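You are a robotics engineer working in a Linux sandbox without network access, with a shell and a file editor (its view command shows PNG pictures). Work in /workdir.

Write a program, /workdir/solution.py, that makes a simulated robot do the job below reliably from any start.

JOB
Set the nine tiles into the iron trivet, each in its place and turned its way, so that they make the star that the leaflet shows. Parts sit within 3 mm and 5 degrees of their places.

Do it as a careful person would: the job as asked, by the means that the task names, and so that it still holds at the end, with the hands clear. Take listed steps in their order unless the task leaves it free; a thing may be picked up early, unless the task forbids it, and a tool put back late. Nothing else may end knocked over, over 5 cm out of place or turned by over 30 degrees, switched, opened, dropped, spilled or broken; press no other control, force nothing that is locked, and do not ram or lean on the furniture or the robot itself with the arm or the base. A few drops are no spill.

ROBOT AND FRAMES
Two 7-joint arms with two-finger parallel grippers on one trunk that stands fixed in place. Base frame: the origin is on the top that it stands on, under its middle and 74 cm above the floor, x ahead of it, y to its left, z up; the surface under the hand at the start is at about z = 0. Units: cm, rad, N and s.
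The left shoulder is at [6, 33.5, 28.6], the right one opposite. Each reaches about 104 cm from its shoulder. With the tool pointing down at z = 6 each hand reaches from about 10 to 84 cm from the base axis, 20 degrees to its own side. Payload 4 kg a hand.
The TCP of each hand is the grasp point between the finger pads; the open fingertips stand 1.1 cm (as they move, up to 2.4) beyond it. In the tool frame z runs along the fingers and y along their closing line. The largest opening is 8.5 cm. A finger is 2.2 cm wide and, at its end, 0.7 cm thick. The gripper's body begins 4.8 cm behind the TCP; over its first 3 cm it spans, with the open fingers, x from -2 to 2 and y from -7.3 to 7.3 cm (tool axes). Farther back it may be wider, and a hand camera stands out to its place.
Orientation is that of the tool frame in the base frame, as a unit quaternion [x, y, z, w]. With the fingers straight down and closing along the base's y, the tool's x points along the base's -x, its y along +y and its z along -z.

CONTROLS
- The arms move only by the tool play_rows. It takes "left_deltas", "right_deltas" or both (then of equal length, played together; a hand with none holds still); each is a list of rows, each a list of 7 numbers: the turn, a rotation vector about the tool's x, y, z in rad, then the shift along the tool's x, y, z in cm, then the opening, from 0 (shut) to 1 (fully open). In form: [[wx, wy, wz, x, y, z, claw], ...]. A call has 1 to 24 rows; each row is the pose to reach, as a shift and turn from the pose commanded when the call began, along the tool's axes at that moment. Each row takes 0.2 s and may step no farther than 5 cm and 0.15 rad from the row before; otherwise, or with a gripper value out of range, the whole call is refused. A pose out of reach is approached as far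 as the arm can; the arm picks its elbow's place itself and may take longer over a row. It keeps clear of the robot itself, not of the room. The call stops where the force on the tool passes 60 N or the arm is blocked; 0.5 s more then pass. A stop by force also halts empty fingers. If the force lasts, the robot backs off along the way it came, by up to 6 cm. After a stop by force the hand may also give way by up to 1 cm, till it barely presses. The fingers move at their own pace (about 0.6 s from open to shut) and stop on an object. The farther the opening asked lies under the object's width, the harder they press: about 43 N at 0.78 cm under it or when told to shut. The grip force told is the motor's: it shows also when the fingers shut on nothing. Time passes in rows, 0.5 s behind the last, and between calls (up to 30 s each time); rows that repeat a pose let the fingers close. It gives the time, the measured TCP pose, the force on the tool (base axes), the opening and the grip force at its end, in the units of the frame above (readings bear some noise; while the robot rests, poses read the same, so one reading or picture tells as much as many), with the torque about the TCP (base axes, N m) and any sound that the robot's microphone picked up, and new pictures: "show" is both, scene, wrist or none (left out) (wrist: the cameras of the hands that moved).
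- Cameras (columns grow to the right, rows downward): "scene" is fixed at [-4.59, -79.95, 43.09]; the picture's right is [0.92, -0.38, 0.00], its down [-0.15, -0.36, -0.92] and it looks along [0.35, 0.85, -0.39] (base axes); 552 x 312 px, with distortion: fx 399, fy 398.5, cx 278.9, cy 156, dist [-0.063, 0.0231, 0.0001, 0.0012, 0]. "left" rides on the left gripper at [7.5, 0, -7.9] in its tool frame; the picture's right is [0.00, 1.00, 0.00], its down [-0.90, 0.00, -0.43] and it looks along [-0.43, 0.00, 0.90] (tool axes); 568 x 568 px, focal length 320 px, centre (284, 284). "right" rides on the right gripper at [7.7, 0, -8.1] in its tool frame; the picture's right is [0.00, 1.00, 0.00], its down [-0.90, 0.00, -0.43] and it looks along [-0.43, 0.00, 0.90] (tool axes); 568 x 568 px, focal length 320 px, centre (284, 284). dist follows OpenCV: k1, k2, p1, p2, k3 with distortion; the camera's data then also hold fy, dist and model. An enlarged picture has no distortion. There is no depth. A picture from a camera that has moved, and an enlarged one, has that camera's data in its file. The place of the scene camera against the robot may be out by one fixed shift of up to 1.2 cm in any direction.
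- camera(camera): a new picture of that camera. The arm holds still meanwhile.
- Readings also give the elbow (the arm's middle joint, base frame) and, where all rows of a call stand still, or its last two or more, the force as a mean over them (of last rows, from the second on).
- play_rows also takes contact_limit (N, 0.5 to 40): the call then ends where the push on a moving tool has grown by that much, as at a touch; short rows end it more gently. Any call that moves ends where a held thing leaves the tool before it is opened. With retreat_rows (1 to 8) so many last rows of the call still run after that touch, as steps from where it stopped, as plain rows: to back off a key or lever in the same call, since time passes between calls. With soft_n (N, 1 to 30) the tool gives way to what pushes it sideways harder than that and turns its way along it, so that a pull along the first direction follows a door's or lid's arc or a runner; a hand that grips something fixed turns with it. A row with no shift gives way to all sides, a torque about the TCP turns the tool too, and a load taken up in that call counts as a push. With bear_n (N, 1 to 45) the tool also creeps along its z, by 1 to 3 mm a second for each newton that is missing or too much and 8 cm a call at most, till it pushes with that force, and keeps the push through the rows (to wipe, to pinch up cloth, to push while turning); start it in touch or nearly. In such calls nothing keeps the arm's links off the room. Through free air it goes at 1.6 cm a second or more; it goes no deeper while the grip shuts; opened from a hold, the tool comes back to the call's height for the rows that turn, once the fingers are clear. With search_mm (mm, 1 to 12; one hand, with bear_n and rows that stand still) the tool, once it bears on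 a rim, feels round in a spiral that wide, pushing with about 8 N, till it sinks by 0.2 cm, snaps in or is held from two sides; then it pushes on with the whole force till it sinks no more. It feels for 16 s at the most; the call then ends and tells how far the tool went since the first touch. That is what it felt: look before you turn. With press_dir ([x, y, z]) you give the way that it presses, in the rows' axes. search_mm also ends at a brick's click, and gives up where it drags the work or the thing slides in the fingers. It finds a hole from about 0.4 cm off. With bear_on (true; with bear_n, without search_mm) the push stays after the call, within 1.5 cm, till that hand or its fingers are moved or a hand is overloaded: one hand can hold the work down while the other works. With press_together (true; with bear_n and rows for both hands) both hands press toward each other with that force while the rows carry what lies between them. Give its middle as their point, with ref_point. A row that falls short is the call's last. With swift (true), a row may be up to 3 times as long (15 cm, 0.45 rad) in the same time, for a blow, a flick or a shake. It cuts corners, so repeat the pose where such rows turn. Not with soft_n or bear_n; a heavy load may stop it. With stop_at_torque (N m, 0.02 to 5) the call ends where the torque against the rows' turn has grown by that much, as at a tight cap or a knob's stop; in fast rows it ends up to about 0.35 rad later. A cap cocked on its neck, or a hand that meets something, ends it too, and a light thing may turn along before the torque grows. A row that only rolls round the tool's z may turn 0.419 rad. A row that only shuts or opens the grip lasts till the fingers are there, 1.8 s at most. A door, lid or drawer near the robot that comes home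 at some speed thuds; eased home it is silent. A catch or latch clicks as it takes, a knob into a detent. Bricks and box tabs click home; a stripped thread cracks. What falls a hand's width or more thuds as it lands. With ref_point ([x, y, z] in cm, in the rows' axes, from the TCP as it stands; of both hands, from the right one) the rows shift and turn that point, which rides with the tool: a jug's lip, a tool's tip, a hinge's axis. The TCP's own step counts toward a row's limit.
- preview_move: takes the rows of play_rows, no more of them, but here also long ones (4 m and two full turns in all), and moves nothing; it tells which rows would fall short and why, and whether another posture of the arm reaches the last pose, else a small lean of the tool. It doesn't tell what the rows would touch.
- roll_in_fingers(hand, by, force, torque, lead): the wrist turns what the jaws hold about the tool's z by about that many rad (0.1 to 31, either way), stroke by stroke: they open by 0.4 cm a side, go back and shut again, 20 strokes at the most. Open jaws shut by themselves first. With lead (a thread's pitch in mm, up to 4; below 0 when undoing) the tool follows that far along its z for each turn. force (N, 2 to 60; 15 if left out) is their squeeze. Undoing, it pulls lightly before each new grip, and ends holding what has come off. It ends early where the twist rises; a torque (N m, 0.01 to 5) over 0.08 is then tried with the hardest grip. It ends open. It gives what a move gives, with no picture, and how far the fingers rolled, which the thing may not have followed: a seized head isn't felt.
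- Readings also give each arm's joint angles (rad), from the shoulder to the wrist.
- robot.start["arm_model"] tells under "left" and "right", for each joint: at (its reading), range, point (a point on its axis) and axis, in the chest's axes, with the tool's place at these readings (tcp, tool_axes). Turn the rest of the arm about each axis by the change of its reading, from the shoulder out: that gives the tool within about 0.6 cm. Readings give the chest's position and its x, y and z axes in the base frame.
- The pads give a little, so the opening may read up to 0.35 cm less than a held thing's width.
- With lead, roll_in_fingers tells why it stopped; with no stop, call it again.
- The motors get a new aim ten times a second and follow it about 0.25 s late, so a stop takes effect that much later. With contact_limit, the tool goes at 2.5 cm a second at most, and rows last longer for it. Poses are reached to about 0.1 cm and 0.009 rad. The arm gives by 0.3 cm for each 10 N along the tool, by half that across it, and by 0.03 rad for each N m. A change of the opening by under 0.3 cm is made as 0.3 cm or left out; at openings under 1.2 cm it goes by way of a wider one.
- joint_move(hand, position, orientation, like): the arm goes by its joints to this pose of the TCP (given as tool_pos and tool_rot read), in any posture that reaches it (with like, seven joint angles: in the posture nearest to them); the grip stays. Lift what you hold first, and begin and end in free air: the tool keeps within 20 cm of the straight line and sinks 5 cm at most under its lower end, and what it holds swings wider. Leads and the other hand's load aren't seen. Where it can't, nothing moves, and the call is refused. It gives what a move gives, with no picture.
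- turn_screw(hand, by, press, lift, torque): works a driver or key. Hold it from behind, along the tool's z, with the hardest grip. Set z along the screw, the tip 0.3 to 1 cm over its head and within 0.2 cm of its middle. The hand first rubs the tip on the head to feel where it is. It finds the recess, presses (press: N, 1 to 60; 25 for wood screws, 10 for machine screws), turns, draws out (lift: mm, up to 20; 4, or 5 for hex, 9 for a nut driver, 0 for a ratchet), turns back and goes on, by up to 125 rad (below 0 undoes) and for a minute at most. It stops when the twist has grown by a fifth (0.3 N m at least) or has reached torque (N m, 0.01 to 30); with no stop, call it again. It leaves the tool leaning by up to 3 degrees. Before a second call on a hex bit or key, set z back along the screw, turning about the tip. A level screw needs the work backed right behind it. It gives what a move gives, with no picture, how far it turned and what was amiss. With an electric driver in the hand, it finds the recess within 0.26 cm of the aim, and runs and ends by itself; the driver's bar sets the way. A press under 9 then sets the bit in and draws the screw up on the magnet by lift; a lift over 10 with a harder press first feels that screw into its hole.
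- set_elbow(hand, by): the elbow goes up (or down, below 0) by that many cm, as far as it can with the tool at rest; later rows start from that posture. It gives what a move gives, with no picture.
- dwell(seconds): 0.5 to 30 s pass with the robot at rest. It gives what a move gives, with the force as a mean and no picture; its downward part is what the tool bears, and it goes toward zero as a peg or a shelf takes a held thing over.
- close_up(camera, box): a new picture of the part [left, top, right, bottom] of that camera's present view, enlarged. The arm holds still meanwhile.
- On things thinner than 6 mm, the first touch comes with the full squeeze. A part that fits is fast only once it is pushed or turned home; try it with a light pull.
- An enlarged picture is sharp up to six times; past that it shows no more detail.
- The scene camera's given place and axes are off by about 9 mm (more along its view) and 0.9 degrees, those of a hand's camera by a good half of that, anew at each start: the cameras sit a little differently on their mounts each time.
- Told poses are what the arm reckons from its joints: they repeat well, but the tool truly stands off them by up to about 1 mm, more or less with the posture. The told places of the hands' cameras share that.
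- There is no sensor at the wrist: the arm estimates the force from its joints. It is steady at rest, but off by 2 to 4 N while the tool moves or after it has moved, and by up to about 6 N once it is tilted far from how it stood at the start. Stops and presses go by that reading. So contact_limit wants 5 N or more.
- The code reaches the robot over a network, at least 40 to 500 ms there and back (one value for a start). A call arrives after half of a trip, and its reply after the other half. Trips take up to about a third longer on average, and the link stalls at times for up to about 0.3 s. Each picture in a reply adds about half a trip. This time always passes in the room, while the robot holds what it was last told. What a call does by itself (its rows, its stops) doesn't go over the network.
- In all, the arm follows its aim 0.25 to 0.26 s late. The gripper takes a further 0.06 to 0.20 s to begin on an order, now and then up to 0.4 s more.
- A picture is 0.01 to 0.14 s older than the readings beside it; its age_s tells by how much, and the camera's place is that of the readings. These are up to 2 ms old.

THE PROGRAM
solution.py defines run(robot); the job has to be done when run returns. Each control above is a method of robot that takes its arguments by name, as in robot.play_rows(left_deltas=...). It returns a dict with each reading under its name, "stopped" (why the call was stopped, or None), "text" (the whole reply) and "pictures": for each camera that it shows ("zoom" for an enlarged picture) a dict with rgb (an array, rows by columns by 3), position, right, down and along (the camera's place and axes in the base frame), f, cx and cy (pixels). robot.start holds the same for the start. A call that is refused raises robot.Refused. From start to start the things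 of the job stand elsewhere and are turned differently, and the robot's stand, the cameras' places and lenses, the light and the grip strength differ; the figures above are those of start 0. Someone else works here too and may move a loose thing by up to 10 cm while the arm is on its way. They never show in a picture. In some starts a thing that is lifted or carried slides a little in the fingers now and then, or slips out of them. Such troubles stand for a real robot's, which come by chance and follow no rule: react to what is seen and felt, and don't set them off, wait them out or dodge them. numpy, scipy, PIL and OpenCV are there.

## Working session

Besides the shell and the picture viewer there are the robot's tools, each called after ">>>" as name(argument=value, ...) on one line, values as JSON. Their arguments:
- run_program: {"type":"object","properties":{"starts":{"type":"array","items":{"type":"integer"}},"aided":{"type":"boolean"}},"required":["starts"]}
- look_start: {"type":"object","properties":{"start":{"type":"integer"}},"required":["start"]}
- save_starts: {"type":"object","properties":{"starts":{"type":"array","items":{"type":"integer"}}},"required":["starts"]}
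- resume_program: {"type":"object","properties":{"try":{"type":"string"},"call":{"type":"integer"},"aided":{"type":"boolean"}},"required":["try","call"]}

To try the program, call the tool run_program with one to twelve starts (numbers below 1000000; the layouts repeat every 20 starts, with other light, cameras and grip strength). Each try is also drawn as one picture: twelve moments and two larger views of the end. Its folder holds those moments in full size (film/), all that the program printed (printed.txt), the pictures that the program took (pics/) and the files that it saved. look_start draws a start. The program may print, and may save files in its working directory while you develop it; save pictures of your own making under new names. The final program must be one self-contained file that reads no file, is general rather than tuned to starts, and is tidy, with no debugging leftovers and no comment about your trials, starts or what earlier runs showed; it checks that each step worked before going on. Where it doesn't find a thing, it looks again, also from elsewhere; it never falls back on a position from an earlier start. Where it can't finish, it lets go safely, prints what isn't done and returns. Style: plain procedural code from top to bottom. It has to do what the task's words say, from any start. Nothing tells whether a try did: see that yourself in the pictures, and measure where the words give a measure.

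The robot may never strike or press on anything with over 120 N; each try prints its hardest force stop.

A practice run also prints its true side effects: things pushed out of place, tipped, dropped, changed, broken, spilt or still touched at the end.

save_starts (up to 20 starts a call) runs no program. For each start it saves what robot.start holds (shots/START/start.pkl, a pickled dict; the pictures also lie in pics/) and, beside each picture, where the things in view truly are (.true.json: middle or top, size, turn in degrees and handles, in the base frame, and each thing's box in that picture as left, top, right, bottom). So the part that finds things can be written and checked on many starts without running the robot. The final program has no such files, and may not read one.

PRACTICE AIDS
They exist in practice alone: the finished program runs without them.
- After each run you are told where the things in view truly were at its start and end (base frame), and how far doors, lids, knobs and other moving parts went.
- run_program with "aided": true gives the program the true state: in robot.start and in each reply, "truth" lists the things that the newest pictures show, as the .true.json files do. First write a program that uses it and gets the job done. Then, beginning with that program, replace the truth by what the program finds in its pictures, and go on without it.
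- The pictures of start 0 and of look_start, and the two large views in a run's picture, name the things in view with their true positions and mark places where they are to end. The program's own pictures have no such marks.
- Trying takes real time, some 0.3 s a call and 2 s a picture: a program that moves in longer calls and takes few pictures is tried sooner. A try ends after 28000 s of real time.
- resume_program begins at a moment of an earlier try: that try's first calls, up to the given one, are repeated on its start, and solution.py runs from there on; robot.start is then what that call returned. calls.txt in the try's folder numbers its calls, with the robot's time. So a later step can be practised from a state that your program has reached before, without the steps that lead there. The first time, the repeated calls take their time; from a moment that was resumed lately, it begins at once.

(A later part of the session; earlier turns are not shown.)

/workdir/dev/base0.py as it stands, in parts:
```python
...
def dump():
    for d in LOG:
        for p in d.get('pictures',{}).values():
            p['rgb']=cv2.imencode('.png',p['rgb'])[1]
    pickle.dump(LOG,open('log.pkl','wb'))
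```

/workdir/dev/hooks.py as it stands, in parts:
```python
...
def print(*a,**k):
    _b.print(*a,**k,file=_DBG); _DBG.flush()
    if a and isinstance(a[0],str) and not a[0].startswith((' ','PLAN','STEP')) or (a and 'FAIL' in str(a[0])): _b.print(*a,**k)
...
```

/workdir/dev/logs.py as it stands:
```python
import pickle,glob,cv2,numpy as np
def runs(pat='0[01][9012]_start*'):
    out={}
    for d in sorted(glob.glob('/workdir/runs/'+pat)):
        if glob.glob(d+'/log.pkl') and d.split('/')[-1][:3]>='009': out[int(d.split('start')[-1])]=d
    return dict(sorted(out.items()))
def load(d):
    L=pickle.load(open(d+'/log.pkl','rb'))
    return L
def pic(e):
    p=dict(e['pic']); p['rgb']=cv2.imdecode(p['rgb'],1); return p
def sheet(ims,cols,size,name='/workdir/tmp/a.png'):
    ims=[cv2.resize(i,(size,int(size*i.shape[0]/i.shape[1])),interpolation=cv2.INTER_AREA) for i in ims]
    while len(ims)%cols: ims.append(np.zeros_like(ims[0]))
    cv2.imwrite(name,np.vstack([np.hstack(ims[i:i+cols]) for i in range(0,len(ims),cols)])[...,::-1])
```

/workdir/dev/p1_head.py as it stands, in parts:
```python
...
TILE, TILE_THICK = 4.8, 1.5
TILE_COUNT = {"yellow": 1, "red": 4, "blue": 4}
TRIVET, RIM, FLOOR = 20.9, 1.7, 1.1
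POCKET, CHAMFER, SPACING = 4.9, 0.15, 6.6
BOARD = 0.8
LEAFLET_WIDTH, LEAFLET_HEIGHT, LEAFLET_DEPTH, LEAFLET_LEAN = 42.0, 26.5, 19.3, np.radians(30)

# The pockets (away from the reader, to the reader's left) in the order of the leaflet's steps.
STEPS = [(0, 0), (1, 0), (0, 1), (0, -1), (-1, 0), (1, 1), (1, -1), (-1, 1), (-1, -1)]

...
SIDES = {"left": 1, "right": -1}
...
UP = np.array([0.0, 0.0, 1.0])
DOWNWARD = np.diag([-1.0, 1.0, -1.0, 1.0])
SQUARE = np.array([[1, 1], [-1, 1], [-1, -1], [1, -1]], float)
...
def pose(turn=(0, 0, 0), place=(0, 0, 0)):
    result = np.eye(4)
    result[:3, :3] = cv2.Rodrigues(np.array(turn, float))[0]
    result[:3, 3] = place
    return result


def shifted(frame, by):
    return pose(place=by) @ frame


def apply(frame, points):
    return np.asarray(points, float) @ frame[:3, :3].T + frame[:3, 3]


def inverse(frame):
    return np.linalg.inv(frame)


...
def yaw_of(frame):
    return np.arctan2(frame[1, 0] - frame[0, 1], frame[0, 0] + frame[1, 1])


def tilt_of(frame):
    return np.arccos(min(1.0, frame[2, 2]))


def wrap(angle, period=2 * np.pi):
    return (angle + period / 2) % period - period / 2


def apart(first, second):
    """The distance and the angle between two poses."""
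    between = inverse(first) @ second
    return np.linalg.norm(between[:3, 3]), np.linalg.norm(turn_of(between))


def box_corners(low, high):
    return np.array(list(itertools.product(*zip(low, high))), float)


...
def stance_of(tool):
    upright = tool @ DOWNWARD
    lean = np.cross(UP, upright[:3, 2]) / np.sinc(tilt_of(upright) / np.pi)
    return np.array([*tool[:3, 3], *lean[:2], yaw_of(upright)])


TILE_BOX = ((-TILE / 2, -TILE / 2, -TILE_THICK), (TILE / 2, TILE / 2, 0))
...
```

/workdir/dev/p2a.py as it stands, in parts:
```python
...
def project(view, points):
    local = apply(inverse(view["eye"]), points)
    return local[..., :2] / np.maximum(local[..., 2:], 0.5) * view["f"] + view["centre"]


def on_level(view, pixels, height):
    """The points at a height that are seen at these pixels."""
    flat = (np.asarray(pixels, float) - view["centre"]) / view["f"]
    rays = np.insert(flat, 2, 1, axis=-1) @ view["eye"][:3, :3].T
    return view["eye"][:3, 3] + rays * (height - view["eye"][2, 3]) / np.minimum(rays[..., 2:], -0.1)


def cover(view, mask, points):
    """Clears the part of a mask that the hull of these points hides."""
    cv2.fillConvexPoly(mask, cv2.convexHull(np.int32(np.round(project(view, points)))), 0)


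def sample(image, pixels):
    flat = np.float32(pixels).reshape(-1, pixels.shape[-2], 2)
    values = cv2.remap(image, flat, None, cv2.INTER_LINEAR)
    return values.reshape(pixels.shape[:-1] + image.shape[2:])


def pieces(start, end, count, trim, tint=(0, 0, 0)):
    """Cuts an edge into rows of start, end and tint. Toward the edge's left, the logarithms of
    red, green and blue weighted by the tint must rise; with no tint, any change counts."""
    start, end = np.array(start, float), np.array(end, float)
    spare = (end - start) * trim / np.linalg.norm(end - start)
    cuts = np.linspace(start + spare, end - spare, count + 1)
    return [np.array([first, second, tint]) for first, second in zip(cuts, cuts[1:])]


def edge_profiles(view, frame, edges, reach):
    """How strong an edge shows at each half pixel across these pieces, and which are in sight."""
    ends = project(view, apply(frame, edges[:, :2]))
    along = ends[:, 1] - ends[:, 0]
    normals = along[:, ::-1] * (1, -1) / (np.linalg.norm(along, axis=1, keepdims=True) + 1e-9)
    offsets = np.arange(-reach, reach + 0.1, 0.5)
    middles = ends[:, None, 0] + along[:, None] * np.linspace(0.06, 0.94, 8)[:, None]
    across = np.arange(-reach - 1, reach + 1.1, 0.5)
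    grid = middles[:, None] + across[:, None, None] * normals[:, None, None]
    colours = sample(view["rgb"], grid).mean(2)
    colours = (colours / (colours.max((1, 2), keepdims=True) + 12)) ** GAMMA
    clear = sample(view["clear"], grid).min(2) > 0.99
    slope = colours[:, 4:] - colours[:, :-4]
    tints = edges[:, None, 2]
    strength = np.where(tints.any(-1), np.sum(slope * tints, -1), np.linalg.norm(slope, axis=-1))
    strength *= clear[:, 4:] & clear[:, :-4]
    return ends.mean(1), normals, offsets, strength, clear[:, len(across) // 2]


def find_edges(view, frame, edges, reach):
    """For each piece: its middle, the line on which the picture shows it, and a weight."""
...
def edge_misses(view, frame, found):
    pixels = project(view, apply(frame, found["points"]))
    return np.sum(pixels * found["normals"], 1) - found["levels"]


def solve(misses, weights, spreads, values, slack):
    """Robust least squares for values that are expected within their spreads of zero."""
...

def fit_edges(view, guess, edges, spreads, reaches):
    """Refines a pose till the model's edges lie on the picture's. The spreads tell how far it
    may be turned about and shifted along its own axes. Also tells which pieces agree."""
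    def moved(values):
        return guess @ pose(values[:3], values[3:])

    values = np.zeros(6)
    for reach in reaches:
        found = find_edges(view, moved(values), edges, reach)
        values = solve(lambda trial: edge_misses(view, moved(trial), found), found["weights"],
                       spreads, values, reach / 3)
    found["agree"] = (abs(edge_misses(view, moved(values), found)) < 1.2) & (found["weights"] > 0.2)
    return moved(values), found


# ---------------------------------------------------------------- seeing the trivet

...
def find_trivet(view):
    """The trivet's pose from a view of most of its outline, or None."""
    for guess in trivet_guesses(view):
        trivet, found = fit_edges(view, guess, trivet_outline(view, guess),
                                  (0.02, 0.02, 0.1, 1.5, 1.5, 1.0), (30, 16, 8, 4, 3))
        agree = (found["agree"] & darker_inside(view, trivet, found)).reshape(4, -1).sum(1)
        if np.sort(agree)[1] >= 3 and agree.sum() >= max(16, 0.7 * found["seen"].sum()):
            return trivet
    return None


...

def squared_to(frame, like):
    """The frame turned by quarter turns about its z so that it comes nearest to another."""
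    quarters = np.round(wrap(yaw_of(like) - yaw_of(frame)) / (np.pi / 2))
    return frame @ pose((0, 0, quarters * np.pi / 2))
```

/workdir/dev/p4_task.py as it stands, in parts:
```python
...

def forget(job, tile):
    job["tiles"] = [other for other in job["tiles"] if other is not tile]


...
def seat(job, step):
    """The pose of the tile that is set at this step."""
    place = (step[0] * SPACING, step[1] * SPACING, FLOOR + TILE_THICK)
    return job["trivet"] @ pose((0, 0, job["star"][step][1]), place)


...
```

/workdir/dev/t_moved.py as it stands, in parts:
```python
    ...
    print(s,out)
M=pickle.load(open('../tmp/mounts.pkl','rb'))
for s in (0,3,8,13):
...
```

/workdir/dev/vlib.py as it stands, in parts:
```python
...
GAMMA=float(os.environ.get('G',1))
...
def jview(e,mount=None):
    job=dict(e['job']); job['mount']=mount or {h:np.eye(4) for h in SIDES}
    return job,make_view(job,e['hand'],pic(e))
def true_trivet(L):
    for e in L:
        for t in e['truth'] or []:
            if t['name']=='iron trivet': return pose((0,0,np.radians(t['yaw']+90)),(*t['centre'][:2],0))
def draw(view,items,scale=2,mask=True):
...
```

View /workdir/tmp/a.png

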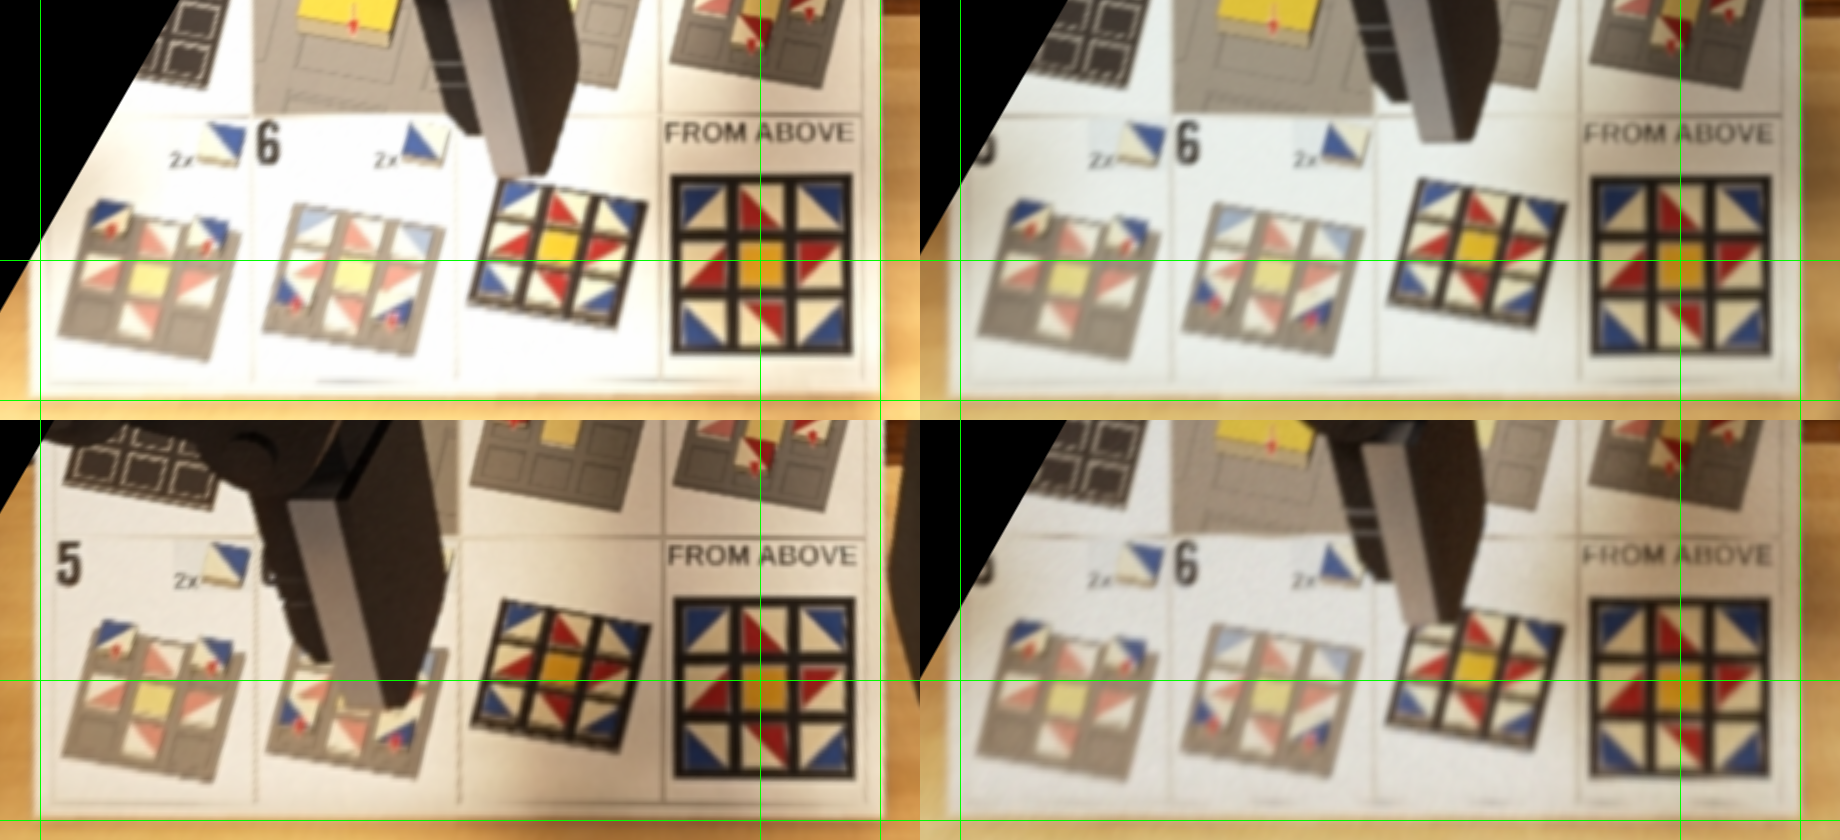

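```bash
cd /workdir/dev && python - <<'E'
s=open('p2a.py').read()
s=s.replace("** GAMMA","** 1.4")
a=s.index("# ---------------------------------------------------------------- seeing the trivet")
s=s[:a]+'''def square_edges(middle, side, height, count, trim, tint):
    """The pieces of a level square's four sides, with its inside to their left."""
    corners = np.c_[middle + SQUARE * side / 2, np.full(4, height)]
    return np.array([piece for first, second in zip(corners, np.roll(corners, -1, axis=0))
                     for piece in pieces(first, second, count, trim, tint)])


def faces_camera(view, frame, edges):
    """For level pieces, whether the camera stands on their outer side."""
    along = edges[:, 1] - edges[:, 0]
    toward = apply(inverse(frame), view["eye"][:3, 3]) - edges[:, 0]
    return np.cross(along, toward)[:, 2] < 0


# ---------------------------------------------------------------- seeing the trivet

def trivet_outline(view, trivet):
    """The trivet's outline against the table: top edges, and lower ones on the camera's side."""
    edges = square_edges((0, 0), TRIVET, RIM, 8, 0.5, DARKER)
    edges[faces_camera(view, trivet, edges), :2, 2] = FEET
    return edges


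def trivet_details(view, trivet, filled):
    """The trivet's sharp edges: its top outline, its empty pockets and the tiles in the others."""
    outline = square_edges((0, 0), TRIVET, RIM, 8, 0.5, DARKER)
    edges = [outline[~faces_camera(view, trivet, outline)]]
    for step in STEPS:
        middle = np.array(step) * SPACING
        if step in filled:
            top = square_edges(middle, TILE, FLOOR + TILE_THICK, 2, 0.5, np.negative(DARKER))
            edges.append(top[~faces_camera(view, trivet, top)])
        else:
            edges.append(square_edges(middle, POCKET, RIM, 2, 0.5, np.multiply(DARKER, 0.4)))
    return np.concatenate(edges)


def trivet_guesses(view):
    """Poses at which a dark square frame of the trivet's size stands out from the table."""
    line = np.arange(-44, 44.1, 0.4)
    middle = on_level(view, view["centre"], RIM)
    ground = middle + np.dstack([*np.meshgrid(line, line), np.zeros((len(line), len(line)))])
    pixels = project(view, ground)
    clear = np.float32(sample(view["clear"], pixels) > 0.99)
    red = sample(view["rgb"], pixels)[..., 0]
    light = np.clip(np.log((red + 5) / np.percentile(red[clear > 0], 80)), -1.1, -0.3) * clear
    x, y = np.meshgrid(*[line[abs(line) < 17]] * 2)
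    guesses = []
    for yaw in np.radians(np.arange(0, 90, 5)):
        out = np.maximum(abs(x * np.cos(yaw) + y * np.sin(yaw)),
                         abs(y * np.cos(yaw) - x * np.sin(yaw))) - TRIVET / 2
        means = []
        for band in (np.float32(abs(out - 0.9) < 0.6), np.float32(abs(out + 0.8) < 0.6)):
            share = cv2.filter2D(clear, -1, band / band.sum(), borderType=cv2.BORDER_CONSTANT)
            total = cv2.filter2D(light, -1, band / band.sum(), borderType=cv2.BORDER_CONSTANT)
            means.append(total / np.maximum(share, 0.01))
        score = (means[0] - means[1]) * np.clip(share / 0.3 - 1.5, 0, 1)
        row, column = np.unravel_index(np.argmax(score), score.shape)
        guesses.append((score[row, column], pose((0, 0, yaw), (*ground[row, column, :2], 0))))
    return [frame for _, frame in sorted(guesses, key=lambda guess: -guess[0])[:3]]


def outline_shows(view, trivet):
    """For each side of the trivet, how many pieces are in sight, and how many of these have
    dark iron inside them and the light table outside."""
    middles = trivet_outline(view, trivet)[:, :2].mean(1)
    inner, outer = (project(view, apply(trivet, middles * (by, by, 1))) for by in (0.95, 1.07))
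    seen = (sample(view["clear"], inner) > 0.99) & (sample(view["clear"], outer) > 0.99)
    shown = sample(view["rgb"], outer)[:, 0] > 1.35 * sample(view["rgb"], inner)[:, 0] + 6
    return seen.reshape(4, -1).sum(1), (seen & shown).reshape(4, -1).sum(1)


def find_trivet(job, view):
    """The trivet's pose from a view of most of its outline, or None."""
    spreads = (0.02, 0.02, 0.1, 1.5, 1.5, 1.0)
    for guess in trivet_guesses(view):
        if job["trivet"] is not None:
            guess = squared_to(guess, job["trivet"])
        rough, _ = fit_edges(view, guess, trivet_outline(view, guess), spreads, (30, 16, 8, 4))
        trivet, found = fit_edges(view, rough, trivet_details(view, rough, job["done"]),
                                  spreads, (4, 3))
        seen, shown = outline_shows(view, trivet)
        if (np.sort(shown)[1] >= 3 and shown.sum() >= max(16, 0.7 * seen.sum())
                and agreement(found) > 0.7):
            return trivet
    return None


def track_trivet(job, view):
    """The trivet's pose in a close view, or None if it isn't about where it was."""
    trivet, found = fit_edges(view, job["trivet"], trivet_details(view, job["trivet"], job["done"]),
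                              (0.004, 0.004, 0.012, 0.15, 0.15, 0.1), (9, 6, 4, 3))
    seen, shown = outline_shows(view, trivet)
    if (agreement(found) > 0.6 and found["agree"].sum() >= 6
            and np.all(shown >= 0.6 * seen - 1) and apart(trivet, job["trivet"])[0] < 0.6):
        return trivet
    return None


def fit_mount(views, sightings):
    """The correction of a camera's told pose, and the trivet's pose, that explain where these
    views show the empty trivet; None if there are none that do."""
    def unpack(values):
        return (pose(values[:3], values[3:6]),
                upright(sightings[-1]) @ pose((0, 0, values[6]), (*values[7:], 0)))

    def misses(values):
        mount, trivet = unpack(values)
        return np.concatenate([edge_misses({**view, "eye": view["told"] @ mount}, trivet, found)
                               for view, found in zip(views, founds)])

    frames = [squared_to(frame, sightings[-1]) for frame in sightings]
    founds = [find_edges(view, frame, trivet_details(view, frame, []), 3)
              for view, frame in zip(views, frames)]
    weights = np.concatenate([found["weights"] for found in founds])
    values = np.zeros(9)
    for slack in (20, 4, 1):
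        values = solve(misses, weights, (0.01, 0.01, 0.01, 0.5, 0.5, 1.0, 0.1, 2, 2), values, slack)
    if np.average(abs(misses(values)) < 1.5, weights=weights) < 0.8:
        return None
    return unpack(values)


'''
s=s.replace('''def square_edges(''','''def agreement(found):
    """The share of the edges found that lie where the model has them."""
    return np.sum(found["agree"] * found["weights"]) / (np.sum(found["weights"]) + 1e-6)


def square_edges(''',1)
s=s.replace('''Toward the edge's left, the logarithms of
    red, green and blue weighted''','''Toward the edge's left, the sum of
    red, green and blue weighted''')
open('p2a.py','w').write(s)

s=open('p1_head.py').read()
s=s.replace("TRIVET, RIM, FLOOR = 20.9, 1.7, 1.1\nPOCKET, CHAMFER, SPACING = 4.9, 0.15, 6.6","TRIVET, RIM, FLOOR, FEET = 20.9, 1.7, 1.1, 0.4\nPOCKET, SPACING = 5.05, 6.6")
s=s.replace("\n# The pockets (away","""PRINT, PRINT_PLACE = 9.0, (7.0, -15.0, 0.0)    # the star seen from above: size, up and across the sheet

# How the colours are told: weights for the logarithms of red, green and blue with the levels
# that are tried, and weights for red, green and blue themselves across an edge.
HUES = {"red": (1, -2, 1), "blue": (-1, 0, 1), "yellow": (-1, 2, -1)}
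HUE_LEVELS = {"red": (-0.02, 0.1, 0.3, 0.7), "blue": (-0.05, 0.12, 0.35, 0.6),
              "yellow": (0.12, 0.2, 0.3, 0.42, 0.56, 0.75, 1.0)}
TINTS = {"red": (1, -1, 0), "blue": (-1, 0, 1), "yellow": (0, 1, -1)}
DARKER = (-0.6, -0.4, 0)

# The pockets (away""")
s=s.replace('''def box_corners(''','''def upright(frame):
    """The frame stood level on the table."""
    return pose((0, 0, yaw_of(frame)), (*frame[:2, 3], 0))


def squared_to(frame, like):
    """The frame turned by quarter turns about its z so that it comes nearest to another."""
    quarters = np.round(wrap(yaw_of(like) - yaw_of(frame)) / (np.pi / 2))
    return frame @ pose((0, 0, quarters * np.pi / 2))


def box_corners(''')
s=s.replace("upright = tool @ DOWNWARD\n    lean = np.cross(UP, upright[:3, 2]) / np.sinc(tilt_of(upright) / np.pi)\n    return np.array([*tool[:3, 3], *lean[:2], yaw_of(upright)])","hand = tool @ DOWNWARD\n    lean = np.cross(UP, hand[:3, 2]) / np.sinc(tilt_of(hand) / np.pi)\n    return np.array([*tool[:3, 3], *lean[:2], yaw_of(hand)])")
s+='''SHEET = pose((0, LEAFLET_LEAN - np.pi / 2, 0))    # x up the leaflet's sheet and z out of it

'''
s=s.replace("RIM))\n\nSHEET","RIM))\nSHEET")
open('p1_head.py','w').write(s+"\n")
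E
cat > p2b.py <<'E'
# ---------------------------------------------------------------- seeing tiles

def hue(rgb, colour):
    """How much of a colour there is, whatever the brightness."""
    return np.log(rgb + 10) @ np.float32(HUES[colour])


def patches(view, colour):
    """The outlines of the patches of a colour, taken at several strengths."""
    strength = cv2.GaussianBlur(hue(view["rgb"], colour), (0, 0), 0.8)
    for level in HUE_LEVELS[colour]:
        mask = np.uint8((strength > level) & (view["clear"] > 0))
        mask = cv2.morphologyEx(mask, cv2.MORPH_OPEN, np.ones((3, 3), np.uint8))
        for contour in cv2.findContours(mask, cv2.RETR_LIST, cv2.CHAIN_APPROX_SIMPLE)[0]:
            if cv2.contourArea(contour, oriented=True) < -30:
                yield contour[:, 0]


def coloured_part(colour):
    corners = SQUARE if colour == "yellow" else SQUARE[[0, 1, 3]]
    return np.c_[corners * TILE / 2, np.zeros(len(corners))]


def tile_edges(colour):
    """The pieces of the edges round a tile's coloured part, and then round its white part."""
    corners = coloured_part(colour)
    edges = []
    for first, second in zip(corners, np.roll(corners, -1, axis=0)):
        edges += pieces(first, second, 4, 0.5, TINTS[colour])
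    if colour != "yellow":
        edges += pieces(corners[1], -corners[0], 4, 0.5) + pieces(-corners[0], corners[2], 4, 0.5)
    return np.array(edges)


def tile_guess(view, colour, patch):
    """The pose of a level tile on a board whose coloured part is this patch, or None."""
    outline = np.float32(on_level(view, patch, BOARD + TILE_THICK)[:, :2])
    model = coloured_part(colour)
    area = cv2.contourArea(np.float32(model[:, :2]))
    if not 0.4 * area < cv2.contourArea(outline) < 1.9 * area:
        return None
    if colour == "yellow":
        corners = cv2.boxPoints(cv2.minAreaRect(outline))
    else:
        corners = cv2.minEnclosingTriangle(outline[:, None] * 20)[1][:, 0] / 20
    size = cv2.contourArea(corners, oriented=True)
    if cv2.contourArea(outline) < 0.6 * abs(size):
        return None
    corners = corners[::int(np.sign(size))] @ (1, 1j)
    corners = np.roll(corners, -np.argmax(abs(np.roll(corners, 1) - np.roll(corners, -1))))
    turn, middle = np.polyfit(model @ (1, 1j, 0), corners, 1)
    return pose((0, 0, np.angle(turn)), (middle.real, middle.imag, BOARD + TILE_THICK))


def fit_tile(view, colour, guess, spreads):
    """A tile's pose from a guess and how well it fits, which is 0 if the tile isn't there."""
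    scale = view["f"] / np.linalg.norm(guess[:3, 3] - view["eye"][:3, 3])
    reach = max(round(0.6 * scale), 5)
    coloured = 4 * len(coloured_part(colour))
    edges = tile_edges(colour)
    stages = [(edges[:coloured], reach), (edges[:coloured], reach // 2), (edges, 4), (edges, 3)]
    frame, found = fit_edges(view, guess, spreads, stages)
    sides = found["agree"][:coloured].reshape(-1, 4).sum(1)
    if sides.min() < 1 or found["agree"].mean() < 0.55 or not has_colours(view, colour, frame):
        return frame, 0
    return frame, np.mean(found["weights"] ** 0.5 / (1 + edge_misses(view, frame, found) ** 2))


def has_colours(view, colour, frame):
    """Whether the picture shows a tile's colour where the pose has it, and only there."""
    corners = coloured_part(colour)
    inside = corners.mean(0) + 0.6 * (corners - corners.mean(0))
    outside = 1.45 * corners if colour == "yellow" else -inside
    inner, outer = (np.median(hue(sample(view["rgb"], project(view, apply(frame, points))), colour))
                    for points in (inside, outside))
    return inner > HUE_LEVELS[colour][0] and inner > outer + 0.12


def on_leaflet(job, view, point):
    """Whether the line of sight to a point passes through the leaflet."""
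    eye, end = apply(inverse(job["leaflet"] @ SHEET), [view["eye"][:3, 3], point])
    share = eye[2] / (eye[2] - end[2])
    up, across, _ = eye + share * (end - eye)
    return (0 < share < 1.2 and abs(across) < LEAFLET_WIDTH / 2
            and 0 < up * np.cos(LEAFLET_LEAN) < LEAFLET_HEIGHT)


def find_tiles(job, view):
    """The colours and poses of the tiles that a view shows. A level pose is preferred."""
    guesses = [(tile["colour"], tile["pose"]) for tile in job["tiles"]]
    guesses += [(colour, tile_guess(view, colour, patch))
                for colour in TILE_COUNT for patch in patches(view, colour)]
    fits = []
    for colour, guess in guesses:
        if guess is None or not in_sight(view, guess) or on_leaflet(job, view, guess[:3, 3]):
            continue
        level = pose((0, 0, yaw_of(guess)), guess[:3, 3])
        for start, tilt, favour in ((level, 0.002, 1.08), (guess, 0.15, 1)):
            frame, quality = fit_tile(view, colour, start, (tilt, tilt, 0.3, 2, 2, 0.5))
            if quality and 0.8 < frame[2, 3] < 5 and tilt_of(frame) < 0.8:
                fits.append((quality * favour, colour, frame))
    tiles = []
    for _, colour, frame in sorted(fits, key=lambda fit: -fit[0]):
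        if all(apart(frame, other)[0] > 2.5 for _, other in tiles):
            tiles.append((colour, frame))
    return tiles


def in_sight(view, frame):
    """Whether a tile at this pose would show with most of its top face."""
    corners = apply(frame, coloured_part("yellow") * 0.7)
    return sample(view["clear"], project(view, corners)).min() > 0.99


def fit_held_tile(view, colour, held):
    """The held tile's pose in the tool frame, or None. It may have slid between the pads."""
    view = {**view, "clear": np.ones_like(view["clear"])}
    closing = abs(held[1, :3]) > 0.5
    spreads = (*np.where(closing, 0.15, 0.015), *np.where(closing, 0.2, 0.8))
    fits = []
    for out, aside in itertools.product((0, 0.6), (0, 0.8, -0.8)):
        fits.append(fit_tile(view, colour, view["tool"] @ shifted(held, (aside, 0, out)), spreads))
    frame, quality = max(fits, key=lambda fit: fit[1])
    return inverse(view["tool"]) @ frame if quality else None


def without_held_tile(view, held):
    view = {**view, "clear": view["clear"].copy()}
    cover(view, view["clear"], apply(view["tool"] @ held, box_corners(*TILE_BOX) * 1.04))
    return view


def is_seated(job, view, step):
    """Whether the view shows this step's tile lying flat on the floor of its pocket."""
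    goal = seat(job, step)
    frame, quality = fit_tile(view, job["star"][step][0], goal, (0.1, 0.1, 0.1, 0.5, 0.5, 0.4))
    off = inverse(goal) @ frame
    return bool(quality and np.linalg.norm(off[:2, 3]) < 0.25 and abs(off[2, 3]) < 0.35
                and tilt_of(off) < 0.07 and abs(yaw_of(off)) < 0.06)


# ---------------------------------------------------------------- reading the leaflet

def on_print(points):
    """Points given on the trivet, as they lie in the leaflet's print of it."""
    flat = np.insert(np.asarray(points, float)[..., :2], 2, 0, axis=-1)
    return apply(SHEET, flat * PRINT / TRIVET + PRINT_PLACE)


def leaflet_guesses(view):
    """Poses of the leaflet that put the print's dark grid round a yellow patch."""
    cells = on_print(np.array(STEPS)[:, None] * SPACING + SQUARE * TILE / 4).reshape(-1, 3)
    grid = on_print([(x * SPACING / 2 * 0.98, y * SPACING / 2 * 0.98) for x in range(-3, 4)
                     for y in range(-3, 4) if x % 2 or y % 2])
    middle = on_print((0, 0))
    turns = np.array([pose((0, 0, yaw))[:3, :3] for yaw in np.radians(np.arange(0, 360, 4))])
    light = np.log(view["rgb"].max(2) + 10)
    guesses = []
    for patch in patches(view, "yellow"):
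        outline = np.float32(on_level(view, patch, middle[2]))
        if 0.7 < cv2.contourArea(outline[:, :2].copy()) < 12:
            place = (outline.min(0) + outline.max(0)) / 2
            bright, dark = (sample(light, project(view, place + (points - middle) @ turns.transpose(0, 2, 1)))
                            for points in (cells, grid))
            scores = np.percentile(bright, 25, axis=1) - np.percentile(dark, 75, axis=1)
            for index in np.nonzero((scores > 0.2) & (scores >= np.roll(scores, 1))
                                    & (scores >= np.roll(scores, -1)))[0]:
                frame = pose(place=place - turns[index] @ middle)
                frame[:3, :3] = turns[index]
                guesses.append((scores[index], frame))
    return [frame for _, frame in sorted(guesses, key=lambda guess: -guess[0])[:12]]


def read_star(view, leaflet):
    """For each pocket the colour and the turn of the tile that the print shows in it."""
    star = {}
    for step in STEPS:
        spots = on_print(np.array(step) * SPACING + SQUARE * TILE / 4)
        rgb = sample(view["rgb"], project(view, apply(leaflet, spots)))
        choices = [(hue(rgb, "yellow").min(), "yellow", 0)]
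        for colour, corner in itertools.product(("red", "blue"), range(4)):
            strength = hue(rgb, colour)
            choices.append((strength[corner] - max(strength[corner - 2], 0), colour, corner))
        strength, colour, corner = max(choices)
        star[step] = (colour if strength > 0.15 else None, corner * np.pi / 2)
    return star


def find_leaflet(view):
    """The leaflet's pose and the star that it shows, or None."""
    border = square_edges((0, 0), TRIVET, 0, 4, 1.0, DARKER)
    border[:, :2] = on_print(border[:, :2])
    foot = np.array(pieces((0, LEAFLET_WIDTH / 2, 0), (0, -LEAFLET_WIDTH / 2, 0), 12, 1, (-1, 0, 1)))
    edges = np.concatenate([border, foot])
    for guess in leaflet_guesses(view):
        leaflet, found = fit_edges(view, guess, (0.01, 0.01, 0.15, 1.5, 1.5, 1.0),
                                   [(border, 4), (edges, 10), (edges, 5), (edges, 3)])
        star = read_star(view, leaflet)
        colours = [colour for colour, _ in star.values()]
        if (found["agree"][:len(border)].mean() > 0.7 and found["agree"][len(border):].sum() >= 3
                and all(colours.count(colour) == TILE_COUNT[colour] for colour in TILE_COUNT)):
            return upright(leaflet), star
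    return None


E
python - <<'E'
s=open('/workdir/dev/p2a.py').read()
s=s.replace('''def fit_edges(view, guess, edges, spreads, reaches):
    """Refines a pose till the model's edges lie on the picture's. The spreads tell how far it
    may be turned about and shifted along its own axes. Also tells which pieces agree."""''','''def fit_edges(view, guess, spreads, stages):
    """Refines a pose till the model's edges lie on the picture's, and tells which pieces agree.
    The spreads say how far it may be turned about and shifted along its own axes; each stage
    names the pieces to use and how many pixels away they are looked for."""''')
s=s.replace("    for reach in reaches:\n","    for edges, reach in stages:\n")
s=s.replace('''        rough, _ = fit_edges(view, guess, trivet_outline(view, guess), spreads, (30, 16, 8, 4))
        trivet, found = fit_edges(view, rough, trivet_details(view, rough, job["done"]),
                                  spreads, (4, 3))
''','''        outline, details = trivet_outline(view, guess), trivet_details(view, guess, job["done"])
        stages = [(outline, 30), (outline, 16), (outline, 8), (details, 4), (details, 3)]
        trivet, found = fit_edges(view, guess, (0.02, 0.02, 0.1, 1.5, 1.5, 1.0), stages)
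''').replace("    spreads = (0.02, 0.02, 0.1, 1.5, 1.5, 1.0)\n    for guess","    for guess")
s=s.replace('''    trivet, found = fit_edges(view, job["trivet"], trivet_details(view, job["trivet"], job["done"]),
                              (0.004, 0.004, 0.012, 0.15, 0.15, 0.1), (9, 6, 4, 3))
''','''    details = trivet_details(view, job["trivet"], job["done"])
    trivet, found = fit_edges(view, job["trivet"], (0.004, 0.004, 0.012, 0.15, 0.15, 0.1),
                              [(details, reach) for reach in (9, 6, 4, 3)])
''')
open('/workdir/dev/p2a.py','w').write(s)
s=open('/workdir/dev/p4_task.py').read()
a=s.index("def squared_to"); b=s.index("def forget")
open('/workdir/dev/p4_task.py','w').write(s[:a]+s[b:])
E
cat > t_cal.py <<'E'
from vlib import *
import time
M={}; ims=[]; E=[]
for s,d in runs().items():
    L=load(d); T=true_trivet(L); M[s]={}
    for h in SIDES:
        es=[e for e in L if e['hand']==h and ('calibrate' in e['tag'][:2] or e['tag'][0]=='find_layout')]
        vs=[jview(e)[1] for e in es]; job=dict(trivet=T,done=[]); ts=[find_trivet(job,v) for v in vs]
        if any(t is None for t in ts): print('   FAIL',s,h,[t is None for t in ts]); continue
        r=fit_mount(vs,ts)
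        if r is None: print('   no mount',s,h); continue
        m,t=r; M[s][h]=m; E.append(np.r_[(t-T)[:2,3],np.degrees(wrap(yaw_of(t)-yaw_of(T)))])
    out=f'{s:2d}'
    for i in (0,1):
      for mm in (None,M[s]):
        job,v=jview(L[i],mm); t0=time.time(); r=find_leaflet(v); TL=L[-1]['job']['leaflet']
        if r is None: out+='  none'; continue
        lf,star=r; ok=all(star[k][0]==c and (c=='yellow' or abs(wrap(star[k][1]-y))<.1) for k,(c,y) in L[-1]['job']['star'].items())
        out+=f"  {(inverse(TL)@lf)[:2,3]} {np.degrees(wrap(yaw_of(lf)-yaw_of(TL))):.1f} {'' if ok else 'WRONG'}"
    print(out,'%.2f'%(time.time()-t0))
E=np.array(E); print(E.mean(0),E.std(0),abs(E).max(0))
pickle.dump(M,open('/workdir/tmp/mounts.pkl','wb'))
E
python t_cal.py
```

```text
 0  [ 0.66 -1.23] -0.9   [ 0.24 -0.41] -0.7   [0.17 0.13] -0.3   [ 0.06 -0.04] -0.7  0.05
 1  none  none  [0.18 0.56] 0.3   [ 0.22 -0.01] -0.1  0.04
 2  [-0.67 -0.42] -0.3   [ 0.27 -0.81] -0.8   [ 0.19 -0.64] -0.8   [ 0.09 -0.04] -0.5  0.04
 3  none  none  [ 0.39 -0.66] -0.2   [0.09 0.03] -0.6  0.05
 4  [ 0.68 -0.61] 0.1   [ 0.33 -0.61] -0.5   [-0.15 -0.21] -0.6   none 0.06
 5  [ 0.47 -0.64] -1.2   [ 0.32 -0.54] -0.8   [0.09 0.13] -0.3   [ 0.05 -0.01] -0.9  0.04
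 6  [-0.5  -0.89] -0.7   [ 0.26 -0.78] -1.2   [-0.28  0.51] -1.4   [0.05 0.09] -0.8  0.05
 7  [ 0.56 -0.07] -0.4   [ 0.28 -0.55] -0.9   [ 0.88 -0.12] -1.0   [0.12 0.  ] -0.6  0.04
 8  none  none  [-0.15  0.02] -0.7   [-0.1  -0.06] -0.9  0.04
 9  [ 0.46 -1.41] -0.8   [ 0.3  -0.76] -0.6   [-0.19 -0.28] -0.3   [ 0.08 -0.08] -0.2  0.03
10  none  none  none  none 0.06
11  none  none  [ 1.12 -0.13] -1.1   [ 0.06 -0.12] -1.1  0.04
12  [ 0.71 -0.59] -1.0   [ 0.21 -0.56] -0.9   [-0.34 -0.22] -0.9   [-0.04  0.02] -0.7  0.04
13  none  [ 0.26 -0.57] -1.1   [-0.57  0.09] -0.8   [0.09 0.09] -0.8  0.05
14  [ 0.92 -0.81] -1.4   [ 0.39 -0.75] -1.1   [0.67 0.6 ] -0.6   [ 0.24 -0.15] -0.7  0.05
15  none  none  [0.8  0.18] -1.0   [ 0.1  -0.06] -0.8  0.05
16  [-0.35  0.03] -1.0   [ 0.28 -0.65] -1.0   [-0.47 -0.2 ] -0.7   [ 0.06 -0.  ] -0.9  0.05
17  [0.1  0.26] -0.6   [ 0.4  -0.49] -0.9   none  none 0.07
18  [0.2  0.48] -0.3   [ 0.14 -0.38] -0.6   [ 1.22 -0.11] -0.8   [-0.02 -0.  ] -0.6  0.04
19  [-0.15 -1.12] -0.6   [ 0.18 -0.62] -0.5   none  [ 0.09 -0.08] -0.7  0.04
[ 0.   -0.02 -0.02] [0.06 0.05 0.25] [0.16 0.14 0.66]
```

```bash
cd /workdir/dev && cat > t_leaf.py <<'E'
from vlib import *
import vlib
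from scipy.optimize import least_squares
M=pickle.load(open('../tmp/mounts.pkl','rb'))
border0=square_edges((0,0),TRIVET,0,4,1.0,DARKER)
foot0=np.array(pieces((0,21,0),(0,-21,0),12,1,(-1,0,1)))
D=[];ims=[]
for s,d in runs().items():
    L=load(d); TL=L[-1]['job']['leaflet']
    for i in range(6):
        job,v=jview(L[i],M[s]); r=find_leaflet(v)
        b=border0.copy(); b[:,:2]=on_print(b[:,:2]); ed=np.concatenate([b,foot0])
        if r is None:
            if i==1 or (s==10 and i==0):
                G=leaflet_guesses(v); print(s,i,[(round(apart(g,TL)[0],1),round(np.degrees(apart(g,TL)[1]))) for g in G])
                if G:
                    g=min(G,key=lambda g:apart(g,TL)[0]); f,fo=fit_edges(v,g,(0.01,0.01,0.15,1.5,1.5,1.0),[(b,4),(ed,10),(ed,5),(ed,3)])
                    print('   ',fo['agree']*1,[c for c,_ in read_star(v,f).values()]); ims.append(draw(v,[(f,ed,fo['agree'])]))
                else: ims.append(draw(v,[(TL,ed,None)]))
            continue
        f,fo=fit_edges(v,r[0],(0.02,0.02,0.15,1.5,1.5,1.0),[(ed,5),(ed,3)])
        v.pop('rgb');v.pop('clear'); D.append((v,TL,fo))
def res(p):
    out=[]
    S=pose((0,p[4]-np.pi/2,0),(p[3],0,0))
    pts=np.r_[apply(S,border0[:,:2].mean(1)*p[0]/TRIVET+(p[1],p[2],0)),foot0[:,:2].mean(1)+(p[5],0,p[6])]
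    for v,TL,fo in D: out.append(edge_misses(v,TL,dict(fo,points=pts))[fo['agree']])
    return np.concatenate(out)
p0=[9,7,-15,0,np.radians(30),0,0]
r=least_squares(res,p0,loss='soft_l1'); np.set_printoptions(precision=3); print(len(D),r.x,np.degrees(r.x[4]),res(p0).std(),res(r.x).std())
if ims: sheet(ims,2,900)
E
python t_leaf.py
```

```text
4 1 [(np.float64(0.4), 1), (np.float64(0.4), 1), (np.float64(0.3), 1), (np.float64(0.3), 1), (np.float64(0.3), 1), (np.float64(0.3), 1)]
    [0 0 1 1 0 0 1 1 1 1 1 1 1 1 0 0 0 1 1 1 1 1 1 1 0 0 0 0] ['yellow', 'red', 'red', 'red', 'red', 'blue', 'blue', 'blue', 'blue']
10 0 []
10 1 [(np.float64(0.3), 1), (np.float64(0.2), 1), (np.float64(0.2), 1), (np.float64(0.2), 1), (np.float64(0.2), 1), (np.float64(0.2), 1)]
    [1 1 1 1 1 1 1 1 1 1 1 1 1 1 1 1 0 0 0 0 1 0 0 0 0 0 0 0] ['yellow', 'red', 'red', 'red', 'red', 'blue', 'blue', 'blue', 'blue']
17 1 [(np.float64(0.2), 0), (np.float64(0.2), 0), (np.float64(0.2), 0), (np.float64(0.2), 0), (np.float64(0.1), 0), (np.float64(0.3), 0), (np.float64(0.2), 0)]
    [0 0 0 0 0 0 0 0 1 1 1 1 1 1 1 0 1 1 1 1 1 1 1 1 1 1 0 1] ['yellow', 'red', 'red', 'red', 'red', 'blue', 'blue', 'blue', 'blue']
32 [  8.994   7.191 -15.086  -0.437   0.521   0.12    0.171] 29.852740414072613 1.5317618925578476 0.6434296694107295
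```

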